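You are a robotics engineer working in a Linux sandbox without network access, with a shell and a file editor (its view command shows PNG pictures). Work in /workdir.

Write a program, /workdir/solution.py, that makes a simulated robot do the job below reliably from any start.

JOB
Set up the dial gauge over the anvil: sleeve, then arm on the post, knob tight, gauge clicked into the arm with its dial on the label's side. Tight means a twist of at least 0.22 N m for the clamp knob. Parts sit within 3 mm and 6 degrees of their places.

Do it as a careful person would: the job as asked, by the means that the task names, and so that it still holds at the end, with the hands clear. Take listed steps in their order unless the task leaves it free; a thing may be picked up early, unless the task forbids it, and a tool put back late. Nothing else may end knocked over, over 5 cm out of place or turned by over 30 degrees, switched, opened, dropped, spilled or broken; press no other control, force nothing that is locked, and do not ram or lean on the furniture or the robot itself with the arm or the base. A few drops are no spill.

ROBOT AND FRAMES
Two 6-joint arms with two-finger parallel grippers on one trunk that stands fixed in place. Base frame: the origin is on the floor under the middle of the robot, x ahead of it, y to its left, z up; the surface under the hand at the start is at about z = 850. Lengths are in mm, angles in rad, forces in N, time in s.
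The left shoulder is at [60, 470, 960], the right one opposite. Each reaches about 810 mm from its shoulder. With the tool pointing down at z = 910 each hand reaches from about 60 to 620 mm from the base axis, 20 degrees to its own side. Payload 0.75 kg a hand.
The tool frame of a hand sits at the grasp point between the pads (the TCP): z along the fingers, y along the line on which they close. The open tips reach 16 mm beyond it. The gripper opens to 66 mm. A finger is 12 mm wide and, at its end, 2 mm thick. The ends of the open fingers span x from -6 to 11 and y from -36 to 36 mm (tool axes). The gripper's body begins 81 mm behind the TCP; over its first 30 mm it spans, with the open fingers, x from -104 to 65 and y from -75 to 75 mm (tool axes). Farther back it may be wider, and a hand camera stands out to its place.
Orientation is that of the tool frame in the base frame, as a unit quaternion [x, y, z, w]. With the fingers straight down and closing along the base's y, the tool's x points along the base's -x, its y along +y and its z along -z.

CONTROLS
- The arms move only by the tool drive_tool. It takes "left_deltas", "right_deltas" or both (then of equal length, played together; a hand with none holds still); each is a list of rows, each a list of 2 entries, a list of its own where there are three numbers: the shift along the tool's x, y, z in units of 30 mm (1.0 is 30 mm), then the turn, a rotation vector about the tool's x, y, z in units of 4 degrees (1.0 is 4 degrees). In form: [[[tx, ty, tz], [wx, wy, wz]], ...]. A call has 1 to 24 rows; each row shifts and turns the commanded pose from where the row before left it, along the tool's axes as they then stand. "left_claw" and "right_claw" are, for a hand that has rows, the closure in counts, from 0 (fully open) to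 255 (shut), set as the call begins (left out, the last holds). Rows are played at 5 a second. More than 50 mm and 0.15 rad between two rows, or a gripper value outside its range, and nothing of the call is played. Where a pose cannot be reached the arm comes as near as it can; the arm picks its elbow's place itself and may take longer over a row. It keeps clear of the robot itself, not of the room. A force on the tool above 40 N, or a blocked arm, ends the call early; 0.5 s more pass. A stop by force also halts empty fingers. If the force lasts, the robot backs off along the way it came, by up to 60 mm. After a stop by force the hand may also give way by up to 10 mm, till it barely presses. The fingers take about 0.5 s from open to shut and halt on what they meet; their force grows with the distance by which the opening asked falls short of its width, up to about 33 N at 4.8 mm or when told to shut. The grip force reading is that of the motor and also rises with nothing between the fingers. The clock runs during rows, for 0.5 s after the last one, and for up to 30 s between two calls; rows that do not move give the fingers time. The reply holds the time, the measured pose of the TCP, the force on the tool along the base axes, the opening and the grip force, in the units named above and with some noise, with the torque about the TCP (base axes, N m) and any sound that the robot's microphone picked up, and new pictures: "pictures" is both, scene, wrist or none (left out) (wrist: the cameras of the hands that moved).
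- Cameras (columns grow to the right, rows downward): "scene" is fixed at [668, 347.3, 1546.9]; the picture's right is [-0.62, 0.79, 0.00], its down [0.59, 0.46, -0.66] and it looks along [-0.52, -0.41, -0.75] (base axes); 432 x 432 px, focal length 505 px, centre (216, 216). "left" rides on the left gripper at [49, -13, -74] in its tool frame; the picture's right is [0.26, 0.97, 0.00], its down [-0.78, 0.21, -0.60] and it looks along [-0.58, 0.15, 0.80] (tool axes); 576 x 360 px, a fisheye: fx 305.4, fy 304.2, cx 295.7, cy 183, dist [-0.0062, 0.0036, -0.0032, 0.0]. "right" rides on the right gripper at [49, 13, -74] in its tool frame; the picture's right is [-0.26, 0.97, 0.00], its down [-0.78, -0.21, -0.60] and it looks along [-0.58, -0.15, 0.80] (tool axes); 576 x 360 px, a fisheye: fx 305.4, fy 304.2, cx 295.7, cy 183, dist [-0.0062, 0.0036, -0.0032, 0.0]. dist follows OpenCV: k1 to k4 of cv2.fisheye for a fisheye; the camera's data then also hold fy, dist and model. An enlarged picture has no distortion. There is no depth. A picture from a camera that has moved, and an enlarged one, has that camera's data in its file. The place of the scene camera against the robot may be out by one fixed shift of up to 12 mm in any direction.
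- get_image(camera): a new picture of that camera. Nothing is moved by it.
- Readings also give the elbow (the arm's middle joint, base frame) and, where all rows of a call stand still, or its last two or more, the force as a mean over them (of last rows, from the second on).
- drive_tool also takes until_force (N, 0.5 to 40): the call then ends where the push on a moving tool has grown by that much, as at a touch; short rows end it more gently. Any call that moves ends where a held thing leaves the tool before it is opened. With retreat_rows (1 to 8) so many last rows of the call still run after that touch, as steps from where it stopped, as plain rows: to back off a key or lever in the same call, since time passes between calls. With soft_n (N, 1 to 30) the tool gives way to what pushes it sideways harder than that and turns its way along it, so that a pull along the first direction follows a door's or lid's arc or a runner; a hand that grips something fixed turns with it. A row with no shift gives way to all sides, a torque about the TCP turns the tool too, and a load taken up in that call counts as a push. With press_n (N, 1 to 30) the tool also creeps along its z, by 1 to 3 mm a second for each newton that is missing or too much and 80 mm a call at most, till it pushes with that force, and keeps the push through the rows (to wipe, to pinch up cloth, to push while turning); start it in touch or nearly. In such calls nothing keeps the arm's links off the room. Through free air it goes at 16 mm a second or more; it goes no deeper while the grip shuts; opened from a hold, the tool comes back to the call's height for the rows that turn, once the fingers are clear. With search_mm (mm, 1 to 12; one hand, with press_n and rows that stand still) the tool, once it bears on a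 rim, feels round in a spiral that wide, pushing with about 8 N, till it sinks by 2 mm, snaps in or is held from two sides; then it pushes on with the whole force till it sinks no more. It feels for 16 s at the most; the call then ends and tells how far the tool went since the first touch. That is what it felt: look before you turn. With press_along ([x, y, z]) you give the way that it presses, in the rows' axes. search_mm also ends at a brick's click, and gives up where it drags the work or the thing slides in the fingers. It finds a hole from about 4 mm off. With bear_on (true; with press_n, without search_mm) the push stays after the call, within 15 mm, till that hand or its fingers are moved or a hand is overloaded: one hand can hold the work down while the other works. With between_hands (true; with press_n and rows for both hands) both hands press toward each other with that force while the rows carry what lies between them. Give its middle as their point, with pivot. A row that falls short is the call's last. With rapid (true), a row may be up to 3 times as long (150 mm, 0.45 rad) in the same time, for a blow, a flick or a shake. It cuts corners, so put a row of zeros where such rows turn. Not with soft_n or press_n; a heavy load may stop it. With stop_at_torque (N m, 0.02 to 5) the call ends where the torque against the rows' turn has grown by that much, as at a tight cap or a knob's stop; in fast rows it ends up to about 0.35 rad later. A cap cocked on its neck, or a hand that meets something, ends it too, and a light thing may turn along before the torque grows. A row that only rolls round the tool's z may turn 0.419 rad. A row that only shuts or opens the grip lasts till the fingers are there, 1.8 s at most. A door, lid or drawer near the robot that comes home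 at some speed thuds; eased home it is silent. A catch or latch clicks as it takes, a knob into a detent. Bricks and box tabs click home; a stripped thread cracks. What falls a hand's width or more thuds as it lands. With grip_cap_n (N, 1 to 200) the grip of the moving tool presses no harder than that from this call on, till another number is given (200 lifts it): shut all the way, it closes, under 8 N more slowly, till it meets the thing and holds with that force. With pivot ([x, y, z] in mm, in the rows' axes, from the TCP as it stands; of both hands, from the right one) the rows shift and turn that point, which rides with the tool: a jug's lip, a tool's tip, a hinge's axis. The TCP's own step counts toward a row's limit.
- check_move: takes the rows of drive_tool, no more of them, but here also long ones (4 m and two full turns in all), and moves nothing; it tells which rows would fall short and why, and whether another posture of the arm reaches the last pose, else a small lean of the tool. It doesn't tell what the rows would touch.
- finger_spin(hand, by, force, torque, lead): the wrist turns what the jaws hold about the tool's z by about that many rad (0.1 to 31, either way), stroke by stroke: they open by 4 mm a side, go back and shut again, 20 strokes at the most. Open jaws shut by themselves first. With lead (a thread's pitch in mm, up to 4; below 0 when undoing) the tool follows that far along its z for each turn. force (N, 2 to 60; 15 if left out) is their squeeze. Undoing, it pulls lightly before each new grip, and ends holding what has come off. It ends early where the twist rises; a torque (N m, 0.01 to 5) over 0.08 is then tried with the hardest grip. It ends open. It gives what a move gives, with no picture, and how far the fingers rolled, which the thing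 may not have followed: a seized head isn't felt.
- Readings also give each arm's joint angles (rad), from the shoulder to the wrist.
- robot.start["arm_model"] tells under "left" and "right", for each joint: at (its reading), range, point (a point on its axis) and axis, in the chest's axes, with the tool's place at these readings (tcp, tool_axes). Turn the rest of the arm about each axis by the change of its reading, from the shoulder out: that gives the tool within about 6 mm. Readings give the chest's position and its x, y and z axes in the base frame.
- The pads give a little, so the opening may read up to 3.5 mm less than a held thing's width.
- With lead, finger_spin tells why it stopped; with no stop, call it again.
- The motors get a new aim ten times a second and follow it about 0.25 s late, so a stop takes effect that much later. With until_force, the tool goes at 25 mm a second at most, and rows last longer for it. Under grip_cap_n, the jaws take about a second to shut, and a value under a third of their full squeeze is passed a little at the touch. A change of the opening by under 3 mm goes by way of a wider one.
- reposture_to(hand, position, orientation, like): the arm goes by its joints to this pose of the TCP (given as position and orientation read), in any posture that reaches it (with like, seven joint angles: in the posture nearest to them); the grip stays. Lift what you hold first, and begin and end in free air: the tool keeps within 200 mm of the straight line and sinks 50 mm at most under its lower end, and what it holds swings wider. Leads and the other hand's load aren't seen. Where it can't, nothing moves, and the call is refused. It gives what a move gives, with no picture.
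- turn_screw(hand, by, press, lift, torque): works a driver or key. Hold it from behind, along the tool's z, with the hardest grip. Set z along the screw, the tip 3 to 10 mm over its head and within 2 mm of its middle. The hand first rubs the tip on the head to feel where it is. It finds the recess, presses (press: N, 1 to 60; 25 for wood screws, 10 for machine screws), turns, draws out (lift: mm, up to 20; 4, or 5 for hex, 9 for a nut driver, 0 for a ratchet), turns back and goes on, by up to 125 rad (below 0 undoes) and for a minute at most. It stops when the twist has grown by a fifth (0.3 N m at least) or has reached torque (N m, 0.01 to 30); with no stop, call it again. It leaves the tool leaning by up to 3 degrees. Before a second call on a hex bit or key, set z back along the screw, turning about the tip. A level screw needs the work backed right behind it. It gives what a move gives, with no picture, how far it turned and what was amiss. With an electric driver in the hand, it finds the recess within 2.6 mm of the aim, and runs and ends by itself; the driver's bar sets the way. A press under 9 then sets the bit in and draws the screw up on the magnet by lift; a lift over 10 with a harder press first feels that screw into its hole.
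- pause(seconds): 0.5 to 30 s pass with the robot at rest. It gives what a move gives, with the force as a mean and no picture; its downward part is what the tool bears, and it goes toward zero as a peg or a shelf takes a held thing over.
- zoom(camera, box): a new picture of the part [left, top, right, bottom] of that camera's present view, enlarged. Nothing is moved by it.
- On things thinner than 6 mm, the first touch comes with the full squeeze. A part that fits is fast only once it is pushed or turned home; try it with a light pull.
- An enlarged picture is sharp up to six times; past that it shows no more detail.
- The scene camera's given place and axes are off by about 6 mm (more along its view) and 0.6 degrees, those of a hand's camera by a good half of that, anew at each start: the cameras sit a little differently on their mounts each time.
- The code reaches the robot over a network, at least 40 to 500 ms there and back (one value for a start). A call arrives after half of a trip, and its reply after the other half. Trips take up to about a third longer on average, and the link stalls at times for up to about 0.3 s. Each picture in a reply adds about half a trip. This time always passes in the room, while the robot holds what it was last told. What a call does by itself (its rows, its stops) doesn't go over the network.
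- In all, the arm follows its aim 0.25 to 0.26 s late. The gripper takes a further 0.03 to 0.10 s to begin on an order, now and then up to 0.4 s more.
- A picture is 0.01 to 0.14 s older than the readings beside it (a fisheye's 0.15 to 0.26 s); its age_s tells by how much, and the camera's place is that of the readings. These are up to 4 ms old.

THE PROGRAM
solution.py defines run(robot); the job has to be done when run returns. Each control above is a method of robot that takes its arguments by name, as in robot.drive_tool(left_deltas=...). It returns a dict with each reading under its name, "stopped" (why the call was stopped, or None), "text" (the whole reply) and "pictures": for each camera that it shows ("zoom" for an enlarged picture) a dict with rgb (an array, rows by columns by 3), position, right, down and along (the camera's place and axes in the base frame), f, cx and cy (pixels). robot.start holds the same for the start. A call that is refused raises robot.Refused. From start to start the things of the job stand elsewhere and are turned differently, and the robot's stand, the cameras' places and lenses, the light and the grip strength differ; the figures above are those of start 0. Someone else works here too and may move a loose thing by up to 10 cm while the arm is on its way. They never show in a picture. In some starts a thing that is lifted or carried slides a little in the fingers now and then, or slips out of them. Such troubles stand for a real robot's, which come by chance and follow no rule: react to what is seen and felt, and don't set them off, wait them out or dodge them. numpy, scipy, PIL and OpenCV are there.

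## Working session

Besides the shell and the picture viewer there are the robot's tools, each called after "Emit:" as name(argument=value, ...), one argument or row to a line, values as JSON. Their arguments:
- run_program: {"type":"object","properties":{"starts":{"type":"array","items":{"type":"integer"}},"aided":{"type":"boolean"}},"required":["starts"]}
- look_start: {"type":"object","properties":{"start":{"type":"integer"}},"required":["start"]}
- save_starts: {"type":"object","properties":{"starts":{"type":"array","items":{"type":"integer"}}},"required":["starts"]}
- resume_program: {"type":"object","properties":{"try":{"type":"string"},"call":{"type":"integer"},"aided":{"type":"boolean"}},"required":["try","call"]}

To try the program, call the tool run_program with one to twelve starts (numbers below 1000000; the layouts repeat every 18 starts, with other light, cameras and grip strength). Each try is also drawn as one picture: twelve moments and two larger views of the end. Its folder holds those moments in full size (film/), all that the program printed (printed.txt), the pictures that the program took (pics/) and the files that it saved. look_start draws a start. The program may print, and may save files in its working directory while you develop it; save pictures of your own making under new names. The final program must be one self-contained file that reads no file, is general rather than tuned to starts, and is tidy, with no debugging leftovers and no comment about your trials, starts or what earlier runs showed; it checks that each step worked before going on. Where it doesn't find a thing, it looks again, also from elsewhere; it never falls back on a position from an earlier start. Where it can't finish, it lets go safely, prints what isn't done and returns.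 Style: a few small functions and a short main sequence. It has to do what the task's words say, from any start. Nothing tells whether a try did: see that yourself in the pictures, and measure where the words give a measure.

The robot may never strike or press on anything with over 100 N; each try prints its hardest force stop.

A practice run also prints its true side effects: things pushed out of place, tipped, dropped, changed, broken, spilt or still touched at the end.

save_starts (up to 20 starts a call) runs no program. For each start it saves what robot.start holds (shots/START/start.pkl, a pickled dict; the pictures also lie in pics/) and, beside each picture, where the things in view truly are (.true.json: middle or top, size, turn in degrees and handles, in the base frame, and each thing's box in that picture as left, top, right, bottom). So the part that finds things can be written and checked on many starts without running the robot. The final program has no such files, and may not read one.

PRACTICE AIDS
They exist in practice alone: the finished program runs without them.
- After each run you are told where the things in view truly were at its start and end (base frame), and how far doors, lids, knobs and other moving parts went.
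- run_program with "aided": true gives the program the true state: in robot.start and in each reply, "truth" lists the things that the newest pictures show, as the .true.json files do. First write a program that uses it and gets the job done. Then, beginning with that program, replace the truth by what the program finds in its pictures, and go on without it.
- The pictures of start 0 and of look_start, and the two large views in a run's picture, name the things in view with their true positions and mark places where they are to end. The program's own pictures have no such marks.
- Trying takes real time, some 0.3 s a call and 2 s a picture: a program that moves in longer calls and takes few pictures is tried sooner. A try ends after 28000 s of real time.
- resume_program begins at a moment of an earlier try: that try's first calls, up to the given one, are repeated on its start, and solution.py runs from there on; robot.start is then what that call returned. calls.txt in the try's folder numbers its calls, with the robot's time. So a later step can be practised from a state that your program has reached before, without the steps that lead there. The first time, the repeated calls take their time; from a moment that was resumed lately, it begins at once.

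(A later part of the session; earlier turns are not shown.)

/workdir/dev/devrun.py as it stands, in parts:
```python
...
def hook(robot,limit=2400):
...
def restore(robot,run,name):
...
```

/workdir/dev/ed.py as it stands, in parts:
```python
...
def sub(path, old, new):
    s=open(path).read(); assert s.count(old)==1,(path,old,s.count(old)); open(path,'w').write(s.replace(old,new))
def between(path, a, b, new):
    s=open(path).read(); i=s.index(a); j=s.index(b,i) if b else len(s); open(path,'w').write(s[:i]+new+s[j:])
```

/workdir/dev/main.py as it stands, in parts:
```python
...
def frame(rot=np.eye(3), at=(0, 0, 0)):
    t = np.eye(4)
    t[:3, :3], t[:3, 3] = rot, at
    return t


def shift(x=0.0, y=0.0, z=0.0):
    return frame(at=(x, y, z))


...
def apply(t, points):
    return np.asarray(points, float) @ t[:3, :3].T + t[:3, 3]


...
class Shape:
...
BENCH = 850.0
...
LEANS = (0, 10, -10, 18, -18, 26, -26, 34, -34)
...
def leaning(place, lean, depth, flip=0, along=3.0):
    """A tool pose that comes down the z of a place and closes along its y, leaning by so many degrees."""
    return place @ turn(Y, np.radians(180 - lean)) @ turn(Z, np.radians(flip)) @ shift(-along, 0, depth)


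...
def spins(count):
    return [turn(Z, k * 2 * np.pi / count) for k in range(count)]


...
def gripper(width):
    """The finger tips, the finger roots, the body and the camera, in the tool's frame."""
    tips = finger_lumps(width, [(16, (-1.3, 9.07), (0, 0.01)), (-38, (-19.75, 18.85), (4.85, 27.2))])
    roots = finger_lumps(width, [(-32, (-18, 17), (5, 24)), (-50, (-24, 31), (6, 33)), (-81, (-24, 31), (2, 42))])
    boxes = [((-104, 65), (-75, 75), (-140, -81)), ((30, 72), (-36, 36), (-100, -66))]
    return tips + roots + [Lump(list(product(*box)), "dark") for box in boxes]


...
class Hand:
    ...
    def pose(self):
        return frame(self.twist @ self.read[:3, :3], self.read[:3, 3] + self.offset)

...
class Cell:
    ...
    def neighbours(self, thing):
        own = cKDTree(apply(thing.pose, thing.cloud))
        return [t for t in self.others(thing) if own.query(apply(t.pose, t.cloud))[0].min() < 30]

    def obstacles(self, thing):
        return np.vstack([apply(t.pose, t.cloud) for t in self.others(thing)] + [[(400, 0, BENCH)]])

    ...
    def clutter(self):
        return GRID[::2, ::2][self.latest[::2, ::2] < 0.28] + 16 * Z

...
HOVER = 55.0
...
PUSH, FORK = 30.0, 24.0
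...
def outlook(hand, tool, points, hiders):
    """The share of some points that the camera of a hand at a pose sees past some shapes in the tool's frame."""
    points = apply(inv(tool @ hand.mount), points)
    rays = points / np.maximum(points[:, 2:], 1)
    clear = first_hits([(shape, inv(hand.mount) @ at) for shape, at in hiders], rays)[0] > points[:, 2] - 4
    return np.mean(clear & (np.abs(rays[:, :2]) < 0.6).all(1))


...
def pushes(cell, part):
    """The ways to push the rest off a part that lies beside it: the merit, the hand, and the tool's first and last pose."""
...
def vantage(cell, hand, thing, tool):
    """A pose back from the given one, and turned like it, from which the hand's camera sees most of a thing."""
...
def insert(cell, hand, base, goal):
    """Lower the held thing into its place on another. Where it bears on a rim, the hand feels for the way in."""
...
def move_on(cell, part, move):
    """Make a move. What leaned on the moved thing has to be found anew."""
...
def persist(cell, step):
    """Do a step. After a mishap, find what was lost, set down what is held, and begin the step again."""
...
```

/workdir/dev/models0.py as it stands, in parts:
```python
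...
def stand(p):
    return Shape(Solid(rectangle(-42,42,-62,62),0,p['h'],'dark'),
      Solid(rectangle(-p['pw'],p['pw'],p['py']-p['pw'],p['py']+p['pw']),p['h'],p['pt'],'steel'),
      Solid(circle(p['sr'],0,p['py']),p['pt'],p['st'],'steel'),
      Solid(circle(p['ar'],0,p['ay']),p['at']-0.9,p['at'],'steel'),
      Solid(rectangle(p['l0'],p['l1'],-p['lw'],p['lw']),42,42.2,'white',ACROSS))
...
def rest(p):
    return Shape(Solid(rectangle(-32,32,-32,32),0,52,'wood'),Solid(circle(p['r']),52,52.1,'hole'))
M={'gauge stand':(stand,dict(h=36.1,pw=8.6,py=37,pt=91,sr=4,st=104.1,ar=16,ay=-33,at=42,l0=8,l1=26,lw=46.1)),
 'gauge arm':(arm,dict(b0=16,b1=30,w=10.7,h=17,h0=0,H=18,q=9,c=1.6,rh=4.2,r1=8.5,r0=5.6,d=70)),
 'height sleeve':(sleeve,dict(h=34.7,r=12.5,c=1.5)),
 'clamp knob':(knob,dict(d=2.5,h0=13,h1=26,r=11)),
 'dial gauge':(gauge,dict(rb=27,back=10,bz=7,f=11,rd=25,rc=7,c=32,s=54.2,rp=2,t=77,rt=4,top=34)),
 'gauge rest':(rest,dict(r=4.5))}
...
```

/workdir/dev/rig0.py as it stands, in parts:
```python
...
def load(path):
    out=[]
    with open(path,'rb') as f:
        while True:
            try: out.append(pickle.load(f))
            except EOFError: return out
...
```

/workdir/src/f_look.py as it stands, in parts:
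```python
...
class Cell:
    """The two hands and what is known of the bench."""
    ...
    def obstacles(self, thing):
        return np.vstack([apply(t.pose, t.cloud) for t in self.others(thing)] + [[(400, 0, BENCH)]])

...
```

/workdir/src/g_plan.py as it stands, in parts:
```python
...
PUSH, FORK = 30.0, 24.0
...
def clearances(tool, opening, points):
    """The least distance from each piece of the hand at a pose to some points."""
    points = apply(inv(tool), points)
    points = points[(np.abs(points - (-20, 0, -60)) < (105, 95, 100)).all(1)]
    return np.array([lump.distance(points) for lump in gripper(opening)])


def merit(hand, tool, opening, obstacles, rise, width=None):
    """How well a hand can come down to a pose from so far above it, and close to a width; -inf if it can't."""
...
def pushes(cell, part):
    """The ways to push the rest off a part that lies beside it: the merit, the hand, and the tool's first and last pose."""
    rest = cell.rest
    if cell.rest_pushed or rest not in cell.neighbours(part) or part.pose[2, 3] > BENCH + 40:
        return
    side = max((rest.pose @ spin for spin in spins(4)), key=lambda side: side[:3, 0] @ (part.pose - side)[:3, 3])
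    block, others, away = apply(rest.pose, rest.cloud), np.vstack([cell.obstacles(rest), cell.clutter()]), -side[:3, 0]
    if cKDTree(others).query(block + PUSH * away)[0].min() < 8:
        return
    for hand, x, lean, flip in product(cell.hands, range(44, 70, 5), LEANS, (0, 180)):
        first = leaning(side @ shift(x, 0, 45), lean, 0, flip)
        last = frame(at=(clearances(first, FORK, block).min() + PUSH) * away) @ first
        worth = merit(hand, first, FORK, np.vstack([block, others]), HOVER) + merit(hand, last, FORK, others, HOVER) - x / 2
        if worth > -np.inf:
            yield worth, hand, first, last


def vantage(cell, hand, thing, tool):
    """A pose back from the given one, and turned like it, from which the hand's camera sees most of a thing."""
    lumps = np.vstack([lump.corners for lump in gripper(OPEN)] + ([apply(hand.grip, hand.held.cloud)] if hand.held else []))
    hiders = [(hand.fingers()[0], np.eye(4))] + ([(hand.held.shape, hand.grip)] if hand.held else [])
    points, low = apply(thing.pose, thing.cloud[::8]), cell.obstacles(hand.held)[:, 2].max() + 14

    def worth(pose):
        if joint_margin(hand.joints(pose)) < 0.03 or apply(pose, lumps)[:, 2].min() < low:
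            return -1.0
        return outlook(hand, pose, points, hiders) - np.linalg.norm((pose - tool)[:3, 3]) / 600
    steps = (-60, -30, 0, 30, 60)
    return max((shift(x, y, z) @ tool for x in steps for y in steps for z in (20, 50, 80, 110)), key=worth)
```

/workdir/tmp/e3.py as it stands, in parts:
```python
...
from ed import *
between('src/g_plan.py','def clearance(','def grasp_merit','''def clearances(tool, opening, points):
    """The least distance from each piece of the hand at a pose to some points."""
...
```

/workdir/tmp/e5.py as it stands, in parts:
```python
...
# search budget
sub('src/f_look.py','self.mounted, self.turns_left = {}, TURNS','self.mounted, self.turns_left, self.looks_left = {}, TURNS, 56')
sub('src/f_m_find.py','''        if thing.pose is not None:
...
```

```bash
cd /workdir; for s in 6 24 78; do echo == $s; cut -c1-210 runs/038_start$s/out.txt | grep -v "drive" | head -70; done
```

```text
== 6
[0] FIND_STAND
[5]   scan l stand 0.75 [454.4 109.9 849.7] [-0.9 -0.0 -0.4] hint [454.4 109.9] 3s
[10]   scan r stand 0.67 [456.4 114.9 845.8] [-1.5 -1.4  2.0] hint [456.4 114.9] 5s
[10]   scan l rest 0.76 [441.6 -18.7 848.4] [-0.5 -0.3  0.7] hint [441.6 -18.7] 3s
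[10]   scan l sleeve 0.83 [302.5  -1.2 847.1] [-0.4  0.0  3.5] hint [302.5  -1.2] 4s
[10]   scan l arm 0.16 - hint None 4s
[10]   scan l knob 0.87 [309.3 -57.7 847.5] [-0.1 -0.2  4.3] hint [309.3 -57.7] 4s
[10]   scan l gauge 0.52 - hint [505.5  -8.5] 25s
[10]   scan r arm 0.17 - hint None 6s
[10]   scan r gauge 0.52 - hint [504.0  -9.5] 20s
[15]   see l stand 0.77 844 [-0.1  0.1  0.1 -0.0 -0.0 -0.0] 
[15]   scan l arm 0.17 - hint None 5s
[15]   scan l gauge 0.52 - hint [505.5  -8.5] 16s
[18]   see l stand 0.84 877 [ 2.6  0.3 -0.6  0.1  0.1  0.1] 
[18]   scan l arm 0.76 [369.9 266.8 850.3] [   0.3   -0.2 -105.0] hint [369.9 266.8] 5s
[18]   scan l gauge 0.40 - hint [505.5  -8.5] 12s
[23]   see r stand 0.72 184 [-0.8  1.0  1.3 -0.4  0.4 -0.1] 
[23]   scan r gauge 0.59 [505.1  -9.7 858.6] [-44.1  82.5  46.6] hint [505.1  -9.7] 19s
[23] FIT_PART gauge
[23] checkpoint fit_partgauge
[23] NEXT_MOVE gauge
[23] MAKE_ROOM gauge
[23] TROUBLE make_room neither hand can take the gauge
[23] TROUBLE fit_part neither hand can take the gauge
[23] BACK_OFF
[26]   see r stand 0.70 244 [ 1.2  0.8 -1.4  0.1  0.7 -0.6] 
[26]   scan r gauge 0.59 [505.1 -10.3 861.1] [-45.0  81.6  46.4] hint [505.1 -10.3] 24s
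[26] FIT_PART gauge
[26] NEXT_MOVE gauge
[26] MAKE_ROOM gauge
[26] TROUBLE make_room neither hand can take the gauge
[26] TROUBLE fit_part neither hand can take the gauge
[26] BACK_OFF
[29]   see r stand 0.70 207 [ 0.2 -0.5 -0.3  0.2  0.1 -0.1] 
[29]   scan r gauge 0.58 [505.3 -10.3 861.2] [-45.1  81.6  46.2] hint [505.3 -10.3] 18s
[29] FIT_PART gauge
[29] NEXT_MOVE gauge
[29] MAKE_ROOM gauge
[29] TROUBLE make_room neither hand can take the gauge
[29] TROUBLE fit_part neither hand can take the gauge
[29] BACK_OFF
[32]   see r stand 0.70 214 [ 0.1  0.2  0.2 -0.1  0.1  0.0] 
[32]   scan r gauge 0.62 [505.4 -10.1 861.0] [-44.8  81.5  46.7] hint [505.4 -10.1] 18s
[32] FIT_PART gauge
[32] NEXT_MOVE gauge
[32] MAKE_ROOM gauge
[32] TROUBLE make_room neither hand can take the gauge
[32] TROUBLE fit_part neither hand can take the gauge
[32] BACK_OFF
[35]   see r stand 0.70 206 [ 0.2  0.8  0.7 -0.2  0.0 -0.0] 
[35]   scan r gauge 0.58 [505.1 -10.5 861.1] [-45.1  81.3  46.4] hint [505.1 -10.5] 16s
[35] FIT_PART gauge
[35] NEXT_MOVE gauge
[35] MAKE_ROOM gauge
[35] TROUBLE make_room neither hand can take the gauge
[35] TROUBLE fit_part neither hand can take the gauge
[35] BACK_OFF
[38]   see r stand 0.71 199 [-0.1 -0.9 -0.7  0.2  0.1 -0.1] 
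[38]   scan r gauge 0.60 [505.6 -10.0 861.2] [-45.0  81.7  46.4] hint [505.6 -10.0] 15s
[38] FIT_PART gauge
[38] NEXT_MOVE gauge
[38] MAKE_ROOM gauge
[38] TROUBLE make_room neither hand can take the gauge
[38] TROUBLE fit_part neither hand can take the gauge
[38] BACK_OFF
== 24
[0] FIND_STAND
[5]   scan l stand 0.76 [453.1 110.4 850.0] [-1.0  0.1 -0.4] hint [453.1 110.4] 2s
[10]   scan r stand 0.77 [455.6 115.0 845.1] [-1.5 -1.0  2.2] hint [455.6 115.0] 2s
[10]   scan l rest 0.80 [442.4 -16.2 847.8] [-0.0 -0.1  1.5] hint [442.4 -16.2] 1s
[10]   scan l sleeve 0.85 [303.4  -0.4 846.8] [-0.2  0.1  2.4] hint [303.4  -0.4] 5s
[10]   scan l arm 0.16 - hint None 4s
[10]   scan l knob 0.86 [310.7 -56.4 847.6] [-0.1  0.0  4.9] hint [310.7 -56.4] 4s
[10]   scan l gauge 0.52 - hint [506.3  -5.4] 24s
[10]   scan r arm 0.18 - hint None 6s
[10]   scan r gauge 0.41 - hint [506.3  -5.4] 19s
[15]   see l stand 0.79 829 [-0.3 -0.2 -0.3 -0.0 -0.1  0.0] 
[15]   scan l arm 0.17 - hint None 3s
[15]   scan l gauge 0.52 - hint [505.9  -5.2] 18s
[18]   see l stand 0.79 877 [ 2.9  0.3  1.4  0.4  0.1 -0.1] 
[18]   scan l arm 0.75 [368.2 267.6 849.6] [   0.0    0.0 -104.5] hint [368.2 267.6] 3s
[18]   scan l gauge 0.38 - hint [505.9  -5.2] 15s
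[23]   see r stand 0.94 182 [-1.9  0.5  1.1 -0.7  0.2 -0.3] 
[23]   scan r gauge 0.52 - hint [504.5  -7.2] 19s
[28]   see l stand 0.77 754 [-2.8 -0.6 -0.8 -0.4  0.0  0.1] 
[28]   scan l gauge 0.52 - hint [506.0  -5.3] 16s
[31]   see l stand 0.75 590 [ 0.7 -2.1 -0.3  0.2 -0.1  0.0] 
[31]   scan l gauge 0.52 - hint [505.5  -5.3] 19s
[34]   see l stand 0.79 871 [2.5 3.0 1.2 0.2 0.2 0.2] 
[34]   scan l gauge 0.43 - hint [505.5  -5.3] 17s
[39]   see r stand 0.77 915 [ 0.6  2.7  0.4  0.6 -0.4  0.4] 
[39]   scan r gauge 0.44 - hint [505.5  -5.3] 13s
[44]   see l stand 0.77 594 [ 2.0 -2.4 -2.2 -0.2 -0.5 -0.2] 
[44]   scan l gauge 0.57 [506.6  -6.6 857.6] [ 127.1   -0.0 -127.4] hint [506.6  -6.6] 14s
[44] FIT_PART gauge
[44] checkpoint fit_partgauge
[44] NEXT_MOVE gauge
[44] MAKE_ROOM gauge
== 78
[0] FIND_STAND
[5]   scan l stand 0.77 [454.0 108.6 850.3] [-1.3 -0.0 -0.4] hint [454.0 108.6] 3s
[10]   scan r stand 0.77 [455.6 113.4 844.6] [-1.8 -0.8  2.1] hint [455.6 113.4] 4s
[10]   scan l rest 0.73 [443.7 -16.4 846.9] [-0.1 -0.2  1.7] hint [443.7 -16.4] 1s
[10]   scan l sleeve 0.81 [303.9  -0.9 845.8] [-0.4  0.2 -0.7] hint [303.9  -0.9] 4s
[10]   scan l arm 0.24 - hint None 5s
[10]   scan l knob 0.83 [311.6 -57.1 846.4] [-0.0 -0.2  5.2] hint [311.6 -57.1] 3s
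[10]   scan l gauge 0.52 - hint [506.7  -4.8] 24s
[10]   scan r arm 0.18 - hint None 6s
[10]   scan r gauge 0.42 - hint [506.7  -4.8] 24s
[15]   see l stand 0.77 857 [-0.0  0.6  0.1 -0.1  0.0 -0.1] 
[15]   scan l arm 0.15 - hint None 3s
[15]   scan l gauge 0.52 - hint [507.3  -4.9] 16s
[18]   see l stand 0.79 877 [3.5 0.5 0.5 0.4 0.1 0.4] 
[18]   scan l arm 0.70 [368.1 267.9 849.9] [   0.0    0.3 -104.4] hint [368.1 267.9] 3s
[18]   scan l gauge 0.35 - hint [507.3  -4.9] 15s
[23]   see r stand 0.94 165 [-4.1  3.3  1.9 -1.4 -0.2 -0.6] 
[23]   scan r gauge 0.52 - hint [505.5  -6.6] 23s
[28]   see l stand 0.78 853 [-3.5 -0.7 -0.6 -0.4 -0.1 -0.3] 
[28]   scan l gauge 0.55 [507.7  -5.3 856.8] [ 125.1    3.6 -124.9] hint [507.7  -5.3] 20s
[28] FIT_PART gauge
[28] checkpoint fit_partgauge
[28] NEXT_MOVE gauge
[28] MAKE_ROOM gauge
[33]   see r rest out of view
[33]   see r rest out of view
[33] TROUBLE make_room the rest is not where it was
[33] TROUBLE fit_part the rest is not where it was
[33] BACK_OFF
[39]   see r stand 0.84 462 [ 0.8 -2.6 -1.3  1.1  0.1  0.2] 
[39]   scan r rest 0.55 [443.7 -14.9 847.5] [ 1.0 -0.5  1.8] hint [443.7 -14.9] 4s
[39] FIT_PART gauge
[39] NEXT_MOVE gauge
[39] MAKE_ROOM gauge
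[42]   see r rest out of view
[42]   see r rest out of view
[42] TROUBLE make_room the rest is not where it was
[42] TROUBLE fit_part the rest is not where it was
[42] BACK_OFF
[48]   see r stand 0.83 487 [ 0.9 -0.5 -0.6  0.1  0.0  0.1] 
[48]   scan r rest 0.56 [443.7 -14.8 847.8] [ 0.9 -0.6  1.7] hint [443.7 -14.8] 4s
[48] FIT_PART gauge
[48] NEXT_MOVE gauge
[48] MAKE_ROOM gauge
[51]   see r rest out of view
[51]   see r rest out of view
[51] TROUBLE make_room the rest is not where it was
[51] TROUBLE fit_part the rest is not where it was
[51] BACK_OFF
[57]   see r stand 0.84 467 [-0.0  0.4 -0.1 -0.0 -0.0  0.0] 
[57]   scan r rest 0.56 [443.6 -14.8 847.8] [ 1.1 -0.6  1.7] hint [443.6 -14.8] 3s
[57] FIT_PART gauge
[57] NEXT_MOVE gauge
[57] MAKE_ROOM gauge
[60]   see r rest out of view
[60]   see r rest out of view
[60] TROUBLE make_room the rest is not where it was
[60] TROUBLE fit_part the rest is not where it was
[60] BACK_OFF
[66]   see r stand 0.82 520 [ 0.3 -0.1 -0.2  0.0  0.0 -0.0] 
[66]   scan r rest 0.56 [443.5 -15.0 848.0] [ 0.9 -0.7  1.6] hint [443.5 -15.0] 2s
[66] FIT_PART gauge
[66] NEXT_MOVE gauge
[66] MAKE_ROOM gauge
[69]   see r rest out of view
[69]   see r rest out of view
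[69] TROUBLE make_room the rest is not where it was
[69] TROUBLE fit_part the rest is not where it was
[69] BACK_OFF
```

```bash
cd /workdir; export OMP_NUM_THREADS=1 OPENBLAS_NUM_THREADS=1; tail -5 runs/038_start24/out.txt | cut -c1-200; grep -v drive runs/038_start42/out.txt | tail -12 | cut -c1-200; cd dev; cat > t79.py <<'E'
import devrun,sys
from devrun import *
def one(s):
    cell=restore(None,f'038_start{s}','fit_partgauge'); part=cell.gauge; rest=cell.rest
    side = max((rest.pose @ spin for spin in spins(4)), key=lambda side: side[:3, 0] @ (part.pose - side)[:3, 3])
    block, away = apply(rest.pose, rest.cloud), -side[:3, 0]
    out=f'{s} rest {rest.pose[:3,3]} gauge {part.pose[:3,3]} {part.pose[:3,0]} away {away} nb {[t.name for t in cell.neighbours(part)]}'
    for nm,o in (('things',cell.obstacles(rest)),('clutter',cell.clutter())):
        d,i=cKDTree(o).query(block+PUSH*away); out+=f'\n  {nm} {d.min():.1f} at {o[i[d.argmin()]]}'
    w=sorted(pushes(cell,part),key=lambda w:-w[0])
    for w_,h,a,b in w[:5]:
        v=vantage(cell,h,rest,shift(z=HOVER)@a)
        pts=apply(rest.pose,rest.cloud[::8]); hid=[(Shape(*gripper(24)[:4]),np.eye(4))]
        out+=f'\n  {h.side} {w_:.0f} {a[:3,3]} z {a[:3,2]} x {a[:3,0]} see {outlook(h,shift(z=HOVER)@a,pts,hid):.2f} vant {v[:3,3]} {outlook(h,v,pts,hid):.2f} stand {outlook(h,v,apply(cell.stand.pose,cell.stand.cloud[::8]),hid):.2f} gauge {outlook(h,shift(z=HOVER)@a,apply(part.pose,part.cloud[::8]),hid):.2f}'
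    return out
for s in (6,24,42,78):
    try: print(one(s),flush=True)
    except Exception as e: print(s,repr(e))
E
time python3 t79.py
```

```text
[44] NEXT_MOVE gauge
[44] MAKE_ROOM gauge
[45]    drive l 10  [ 229.7  381.5 1082.8] err [-0.3  1.5  2.8] F [ 2.9 -2.5  3.2] tq -0.09 w 66.0  
[46]    drive l 2  [ 229.2  382.1 1081.4] err [-0.8  2.1  1.4] F [ 0.5 -1.1  2.3] tq -0.09 w 66.0  
[47]    drive r 24  [ 498.3   -9.0 1005.2] err [-4.3  7.5 -9.4] F [ -8.6 -11.7  -2.0] tq 0.02 w 24.0  
[31]   see l stand 0.77 617 [ 0.3 -2.1 -0.1  0.1  0.1  0.0] 
[31]   scan l gauge 0.52 - hint [505.3  -6.0] 16s
[34]   see l stand 0.81 853 [2.0 2.2 1.1 0.2 0.2 0.2] 
[34]   scan l gauge 0.42 - hint [505.3  -6.0] 12s
[39]   see r stand 0.81 913 [ 1.4  2.6  0.1  0.6 -0.4  0.2] 
[39]   scan r gauge 0.42 - hint [505.3  -6.0] 13s
[44]   see l stand 0.73 551 [ 2.6 -1.5 -1.7 -0.3 -0.2 -0.2] 
[44]   scan l gauge 0.59 [508.5  -8.7 854.4] [-126.3   -2.5  125.1] hint [508.5  -8.7] 13s
[44] FIT_PART gauge
[44] checkpoint fit_partgauge
[44] NEXT_MOVE gauge
[44] MAKE_ROOM gauge
6 rest [441.6 -18.7 850.0] gauge [504.8  -9.5 860.0] [ 0.0  0.0 -1.0] away [-1.0 -0.0 -0.0] nb ['rest']
  things 12.9 at [400.0   0.0 850.0]
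  clutter 7.0 at [444.8 -57.6 866.0]
24 rest [442.4 -16.2 850.0] gauge [506.6  -6.6 860.0] [-0.0 -0.0 -1.0] away [-1.0 -0.0 -0.0] nb ['rest']
  things 13.1 at [400.0   0.0 850.0]
  clutter 50.1 at [492.8   6.4 866.0]
  right -39 [503.9 -14.6 896.7] z [ 0.6  0.0 -0.8] x [-0.8 -0.0 -0.6] see 0.00 vant [ 503.9  -14.6 1001.7] 0.00 stand 0.00 gauge 0.39
  right -43 [508.9 -14.5 896.7] z [ 0.6  0.0 -0.8] x [-0.8 -0.0 -0.6] see 0.00 vant [ 508.9  -14.5 1001.7] 0.00 stand 0.00 gauge 0.29
  right -44 [499.1 -14.7 896.3] z [ 0.4  0.0 -0.9] x [-0.9 -0.0 -0.4] see 0.03 vant [ 439.1  -14.7 1001.3] 0.18 stand 0.01 gauge 0.57
  right -47 [498.7 -14.7 893.7] z [ 0.4  0.0 -0.9] x [0.9 0.0 0.4] see 0.79 vant [468.7 -14.7 998.7] 0.74 stand 0.17 gauge 0.83
  right -47 [503.7 -14.6 893.7] z [ 0.4  0.0 -0.9] x [0.9 0.0 0.4] see 0.79 vant [473.7 -14.6 998.7] 0.74 stand 0.16 gauge 0.87
42 rest [442.0 -16.8 850.0] gauge [508.6  -8.3 860.0] [-0.0  0.0 -1.0] away [-1.0 -0.0 -0.0] nb ['rest']
  things 13.1 at [400.0   0.0 850.0]
  clutter 23.3 at [467.2 -54.4 866.0]
  right -39 [503.5 -15.6 896.7] z [ 0.6  0.0 -0.8] x [-0.8 -0.0 -0.6] see 0.00 vant [ 503.5  -15.6 1001.7] 0.00 stand 0.00 gauge 0.38
  right -41 [508.5 -15.5 896.7] z [ 0.6  0.0 -0.8] x [-0.8 -0.0 -0.6] see 0.00 vant [ 508.5  -15.5 1001.7] 0.00 stand 0.00 gauge 0.26
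  right -44 [498.7 -15.7 896.3] z [ 0.4  0.0 -0.9] x [-0.9 -0.0 -0.4] see 0.00 vant [ 438.7  -15.7 1001.3] 0.09 stand 0.01 gauge 0.55
  right -45 [498.3 -15.7 893.7] z [ 0.4  0.0 -0.9] x [0.9 0.0 0.4] see 0.79 vant [468.3 -15.7 998.7] 0.65 stand 0.17 gauge 0.86
  right -46 [508.5 -15.5 893.3] z [ 0.6  0.0 -0.8] x [0.8 0.0 0.6] see 0.76 vant [508.5 -15.5 998.3] 0.79 stand 0.06 gauge 0.87
78 rest [443.7 -16.4 850.0] gauge [507.8  -5.4 860.0] [-0.0 -0.0 -1.0] away [-1.0 -0.0 -0.0] nb ['rest']
  things 13.1 at [400.0   0.0 850.0]
  clutter 19.7 at [464.0 -57.6 866.0]
  right -39 [505.2 -14.6 896.7] z [ 0.6  0.0 -0.8] x [-0.8 -0.0 -0.6] see 0.00 vant [ 475.2  -14.6 1001.7] 0.00 stand 0.00 gauge 0.25
  right -43 [510.2 -14.5 896.7] z [ 0.6  0.0 -0.8] x [-0.8 -0.0 -0.6] see 0.00 vant [ 480.2  -14.5 1001.7] 0.00 stand 0.00 gauge 0.23
  right -48 [500.2 -14.7 896.7] z [ 0.6  0.0 -0.8] x [-0.8 -0.0 -0.6] see 0.00 vant [ 500.2  -14.7 1001.7] 0.00 stand 0.00 gauge 0.36
  right -48 [510.2 -14.4 893.3] z [ 0.6  0.0 -0.8] x [0.8 0.0 0.6] see 0.76 vant [480.2 -14.4 998.3] 0.74 stand 0.06 gauge 0.90
  right -49 [505.2 -14.6 893.3] z [ 0.6  0.0 -0.8] x [0.8 0.0 0.6] see 0.76 vant [475.2 -14.6 998.3] 0.71 stand 0.06 gauge 0.88
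real	0m1.922s
user	0m1.720s
sys	0m0.079s
```

```bash
cd /workdir; python3 - <<'E'
import sys; sys.path.insert(0,'dev')
from ed import *
between('src/g_plan.py','''    block, others, away = apply(rest.pose''','''

def vantage''','''    block, others, away = apply(rest.pose, rest.cloud), cell.obstacles(rest), -side[:3, 0]
    if cKDTree(others).query(block + PUSH * away)[0].min() < 8:
        return
    for hand, x, lean, flip in product(cell.hands, range(44, 70, 5), LEANS, (0, 180)):
        first = leaning(side @ shift(x, 0, 45), lean, 0, flip)
        last = frame(at=(clearances(first, FORK, block).min() + PUSH) * away) @ first
        worth = merit(hand, first, FORK, cell.obstacles(None), HOVER) + merit(hand, last, FORK, others, HOVER) - x / 2
        if worth > -np.inf and outlook(hand, shift(z=HOVER) @ first, block[::8], [(Shape(*gripper(FORK)[:4]), np.eye(4))]) > 0.4:
            yield worth, hand, first, last
''')
sub('src/f_look.py',"[[(400, 0, BENCH)]]","[np.zeros((1, 3))]")
E
sh build.sh; cat > solution.py <<'E'
import sys,os,pickle; sys.path.insert(0,'/workdir/dev')
import devrun, main as M
def run(robot):
    R=devrun.hook(robot,280)
    s=os.getcwd().split('start')[-1]
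    known={k:v['pose'] for k,v in pickle.load(open(f'/workdir/runs/038_start{s}/ck_fit_partgauge.pkl','rb'))['things'].items() if k!='stand'}
    scan=M.scan
    M.scan=lambda cell,hand,view,thing: known.pop(thing.name) if thing.name in known else scan(cell,hand,view,thing)
    cell=M.Cell(R); move_on=M.move_on
    class Done(Exception): pass
    def once(cell,part,move):
        move_on(cell,part,move); raise Done
    M.move_on=once
    try: M.persist(cell,M.fit_gauge)
    except Done: pass
E
export OMP_NUM_THREADS=1 OPENBLAS_NUM_THREADS=1; cd dev; python3 t79.py | grep -v "things\|clutter"
```

```text
6 rest [441.6 -18.7 850.0] gauge [504.8  -9.5 860.0] [ 0.0  0.0 -1.0] away [-1.0 -0.0 -0.0] nb ['rest']
  right -46 [497.9 -18.0 893.7] z [ 0.4  0.0 -0.9] x [0.9 0.0 0.4] see 0.74 vant [467.9 -18.0 998.7] 0.71 stand 0.23 gauge 0.62
  right -47 [508.1 -17.9 893.3] z [ 0.6  0.0 -0.8] x [0.8 0.0 0.6] see 0.74 vant [508.1 -17.9 998.3] 0.74 stand 0.04 gauge 0.65
  right -47 [502.9 -18.0 893.7] z [ 0.4  0.0 -0.9] x [0.9 0.0 0.4] see 0.74 vant [472.9 -18.0 998.7] 0.65 stand 0.20 gauge 0.61
  right -50 [503.1 -18.0 893.3] z [ 0.6  0.0 -0.8] x [0.8 0.0 0.6] see 0.74 vant [503.1 -18.0 998.3] 0.74 stand 0.04 gauge 0.59
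  right -55 [492.9 -18.1 893.7] z [ 0.4  0.0 -0.9] x [0.9 0.0 0.4] see 0.71 vant [462.9 -18.1 998.7] 0.71 stand 0.24 gauge 0.62
24 rest [442.4 -16.2 850.0] gauge [506.6  -6.6 860.0] [-0.0 -0.0 -1.0] away [-1.0 -0.0 -0.0] nb ['rest']
  right -47 [498.7 -14.7 893.7] z [ 0.4  0.0 -0.9] x [0.9 0.0 0.4] see 0.79 vant [468.7 -14.7 998.7] 0.74 stand 0.17 gauge 0.83
  right -47 [503.7 -14.6 893.7] z [ 0.4  0.0 -0.9] x [0.9 0.0 0.4] see 0.79 vant [473.7 -14.6 998.7] 0.74 stand 0.16 gauge 0.87
  right -47 [508.9 -14.5 893.3] z [ 0.6  0.0 -0.8] x [0.8 0.0 0.6] see 0.79 vant [508.9 -14.5 998.3] 0.82 stand 0.00 gauge 0.86
  right -49 [503.9 -14.6 893.3] z [ 0.6  0.0 -0.8] x [0.8 0.0 0.6] see 0.79 vant [503.9 -14.6 998.3] 0.82 stand 0.00 gauge 0.84
  right -56 [493.7 -14.9 893.7] z [ 0.4  0.0 -0.9] x [0.9 0.0 0.4] see 0.76 vant [463.7 -14.9 998.7] 0.74 stand 0.20 gauge 0.86
42 rest [442.0 -16.8 850.0] gauge [508.6  -8.3 860.0] [-0.0  0.0 -1.0] away [-1.0 -0.0 -0.0] nb ['rest']
  right -45 [498.3 -15.7 893.7] z [ 0.4  0.0 -0.9] x [0.9 0.0 0.4] see 0.79 vant [468.3 -15.7 998.7] 0.65 stand 0.17 gauge 0.86
  right -46 [508.5 -15.5 893.3] z [ 0.6  0.0 -0.8] x [0.8 0.0 0.6] see 0.76 vant [508.5 -15.5 998.3] 0.79 stand 0.06 gauge 0.87
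  right -46 [503.3 -15.6 893.7] z [ 0.4  0.0 -0.9] x [0.9 0.0 0.4] see 0.79 vant [473.3 -15.6 998.7] 0.65 stand 0.15 gauge 0.84
  right -47 [503.5 -15.6 893.3] z [ 0.6  0.0 -0.8] x [0.8 0.0 0.6] see 0.76 vant [503.5 -15.6 998.3] 0.79 stand 0.05 gauge 0.87
  right -56 [493.3 -15.8 893.7] z [ 0.4  0.0 -0.9] x [0.9 0.0 0.4] see 0.74 vant [463.3 -15.8 998.7] 0.71 stand 0.17 gauge 0.88
78 rest [443.7 -16.4 850.0] gauge [507.8  -5.4 860.0] [-0.0 -0.0 -1.0] away [-1.0 -0.0 -0.0] nb ['rest']
  right -48 [510.2 -14.4 893.3] z [ 0.6  0.0 -0.8] x [0.8 0.0 0.6] see 0.76 vant [480.2 -14.4 998.3] 0.74 stand 0.06 gauge 0.90
  right -49 [505.2 -14.6 893.3] z [ 0.6  0.0 -0.8] x [0.8 0.0 0.6] see 0.76 vant [475.2 -14.6 998.3] 0.71 stand 0.06 gauge 0.88
  right -58 [500.2 -14.7 893.3] z [ 0.6  0.0 -0.8] x [0.8 0.0 0.6] see 0.76 vant [500.2 -14.7 998.3] 0.79 stand 0.05 gauge 0.87
  right -60 [495.0 -14.9 893.7] z [ 0.4  0.0 -0.9] x [0.9 0.0 0.4] see 0.74 vant [465.0 -14.9 998.7] 0.65 stand 0.15 gauge 0.84
```

Emit:
run_program(
  starts=[6,78],
  aided=true,
)

```text
start 6: the program ran to its end; ended at 131 s after 53 calls; force stops 0; side effects: none; picture: runs/039_start6/film.png
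truly, at the start (base frame, mm): height sleeve middle [302.0, 0.0, 867.0], turned 97.0 degrees; gauge arm middle [365.0, 232.0, 859.0], turned -106.0 degrees; clamp knob middle [308.0, -56.0, 863.0], turned -112.0 degrees; dial gauge middle [492.0, -29.0, 860.0], turned -33.0 degrees; gauge stand middle [455.0, 115.0, 902.0], turned -90.0 degrees; gauge rest middle [440.0, -20.0, 876.0], turned -90.0 degrees; parts scale tare button middle [564.0, 245.0, 869.0], slid to -0.0 (shut 0.0, open 2.0); lot card middle [585.0, 135.0, 851.0], turned -86.0 degrees; ink pad middle [650.0, 0.0, 858.0], turned -90.0 degrees; parts scale middle [650.0, 300.0, 859.0], turned -90.0 degrees
truly, at the end (base frame, mm): height sleeve middle [302.0, 0.0, 867.0], turned 97.0 degrees; gauge arm middle [365.0, 232.0, 859.0], turned -106.0 degrees; clamp knob middle [308.0, -56.0, 863.0], turned -112.0 degrees; dial gauge middle [307.0, 101.0, 860.0], turned -1.0 degrees; gauge stand middle [455.0, 115.0, 902.0], turned -90.0 degrees; gauge rest middle [415.0, -21.0, 876.0], turned -90.0 degrees; lot card middle [585.0, 135.0, 851.0], turned -86.0 degrees; parts scale tare button middle [564.0, 245.0, 869.0], slid to -0.0 (shut 0.0, open 2.0); ink pad middle [650.0, 0.0, 858.0], turned -90.0 degrees; parts scale middle [650.0, 300.0, 859.0], turned -90.0 degrees; gauge block middle [570.0, 520.0, 884.0], turned -90.0 degrees; granite surface plate middle [600.0, 480.0, 865.0], turned -90.0 degrees
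truly, parts that move: parts scale tare button slides from 0 (shut) to 2 (open) mm: -0 at the start, -0 to -0 on the way, -0 at the end

start 78: the program ran to its end; ended at 112 s after 52 calls; force stops 0; side effects: none; picture: runs/039_start78/film.png
truly, at the start (base frame, mm): height sleeve middle [302.0, 0.0, 867.0], turned 97.0 degrees; gauge arm middle [365.0, 232.0, 859.0], turned -106.0 degrees; clamp knob middle [308.0, -56.0, 863.0], turned -112.0 degrees; dial gauge middle [492.0, -29.0, 860.0], turned -33.0 degrees; gauge rest middle [440.0, -20.0, 876.0], turned -90.0 degrees; gauge stand middle [455.0, 115.0, 902.0], turned -90.0 degrees; parts scale tare button middle [564.0, 245.0, 869.0], slid to -0.0 (shut 0.0, open 2.0); lot card middle [585.0, 135.0, 851.0], turned -86.0 degrees; ink pad middle [650.0, 0.0, 858.0], turned -90.0 degrees; parts scale middle [650.0, 300.0, 859.0], turned -90.0 degrees
truly, at the end (base frame, mm): height sleeve middle [302.0, 0.0, 867.0], turned 97.0 degrees; gauge arm middle [365.0, 232.0, 859.0], turned -106.0 degrees; clamp knob middle [308.0, -56.0, 863.0], turned -112.0 degrees; dial gauge middle [312.0, 97.0, 860.0], turned -1.0 degrees; gauge stand middle [455.0, 115.0, 902.0], turned -90.0 degrees; gauge rest middle [414.0, -21.0, 876.0], turned -89.0 degrees; lot card middle [585.0, 135.0, 851.0], turned -86.0 degrees; parts scale tare button middle [564.0, 245.0, 869.0], slid to -0.0 (shut 0.0, open 2.0); ink pad middle [650.0, 0.0, 858.0], turned -90.0 degrees; parts scale middle [650.0, 300.0, 859.0], turned -90.0 degrees; gap gauge middle [600.0, 448.0, 882.0], turned -82.0 degrees; granite surface plate middle [600.0, 480.0, 865.0], turned -90.0 degrees; sponge middle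 [750.0, 130.0, 866.0]
truly, parts that move: parts scale tare button slides from 0 (shut) to 2 (open) mm: -0 at the start, -0 to -0 on the way, -0 at the end
Trying again: the gauge is turned another way.
```

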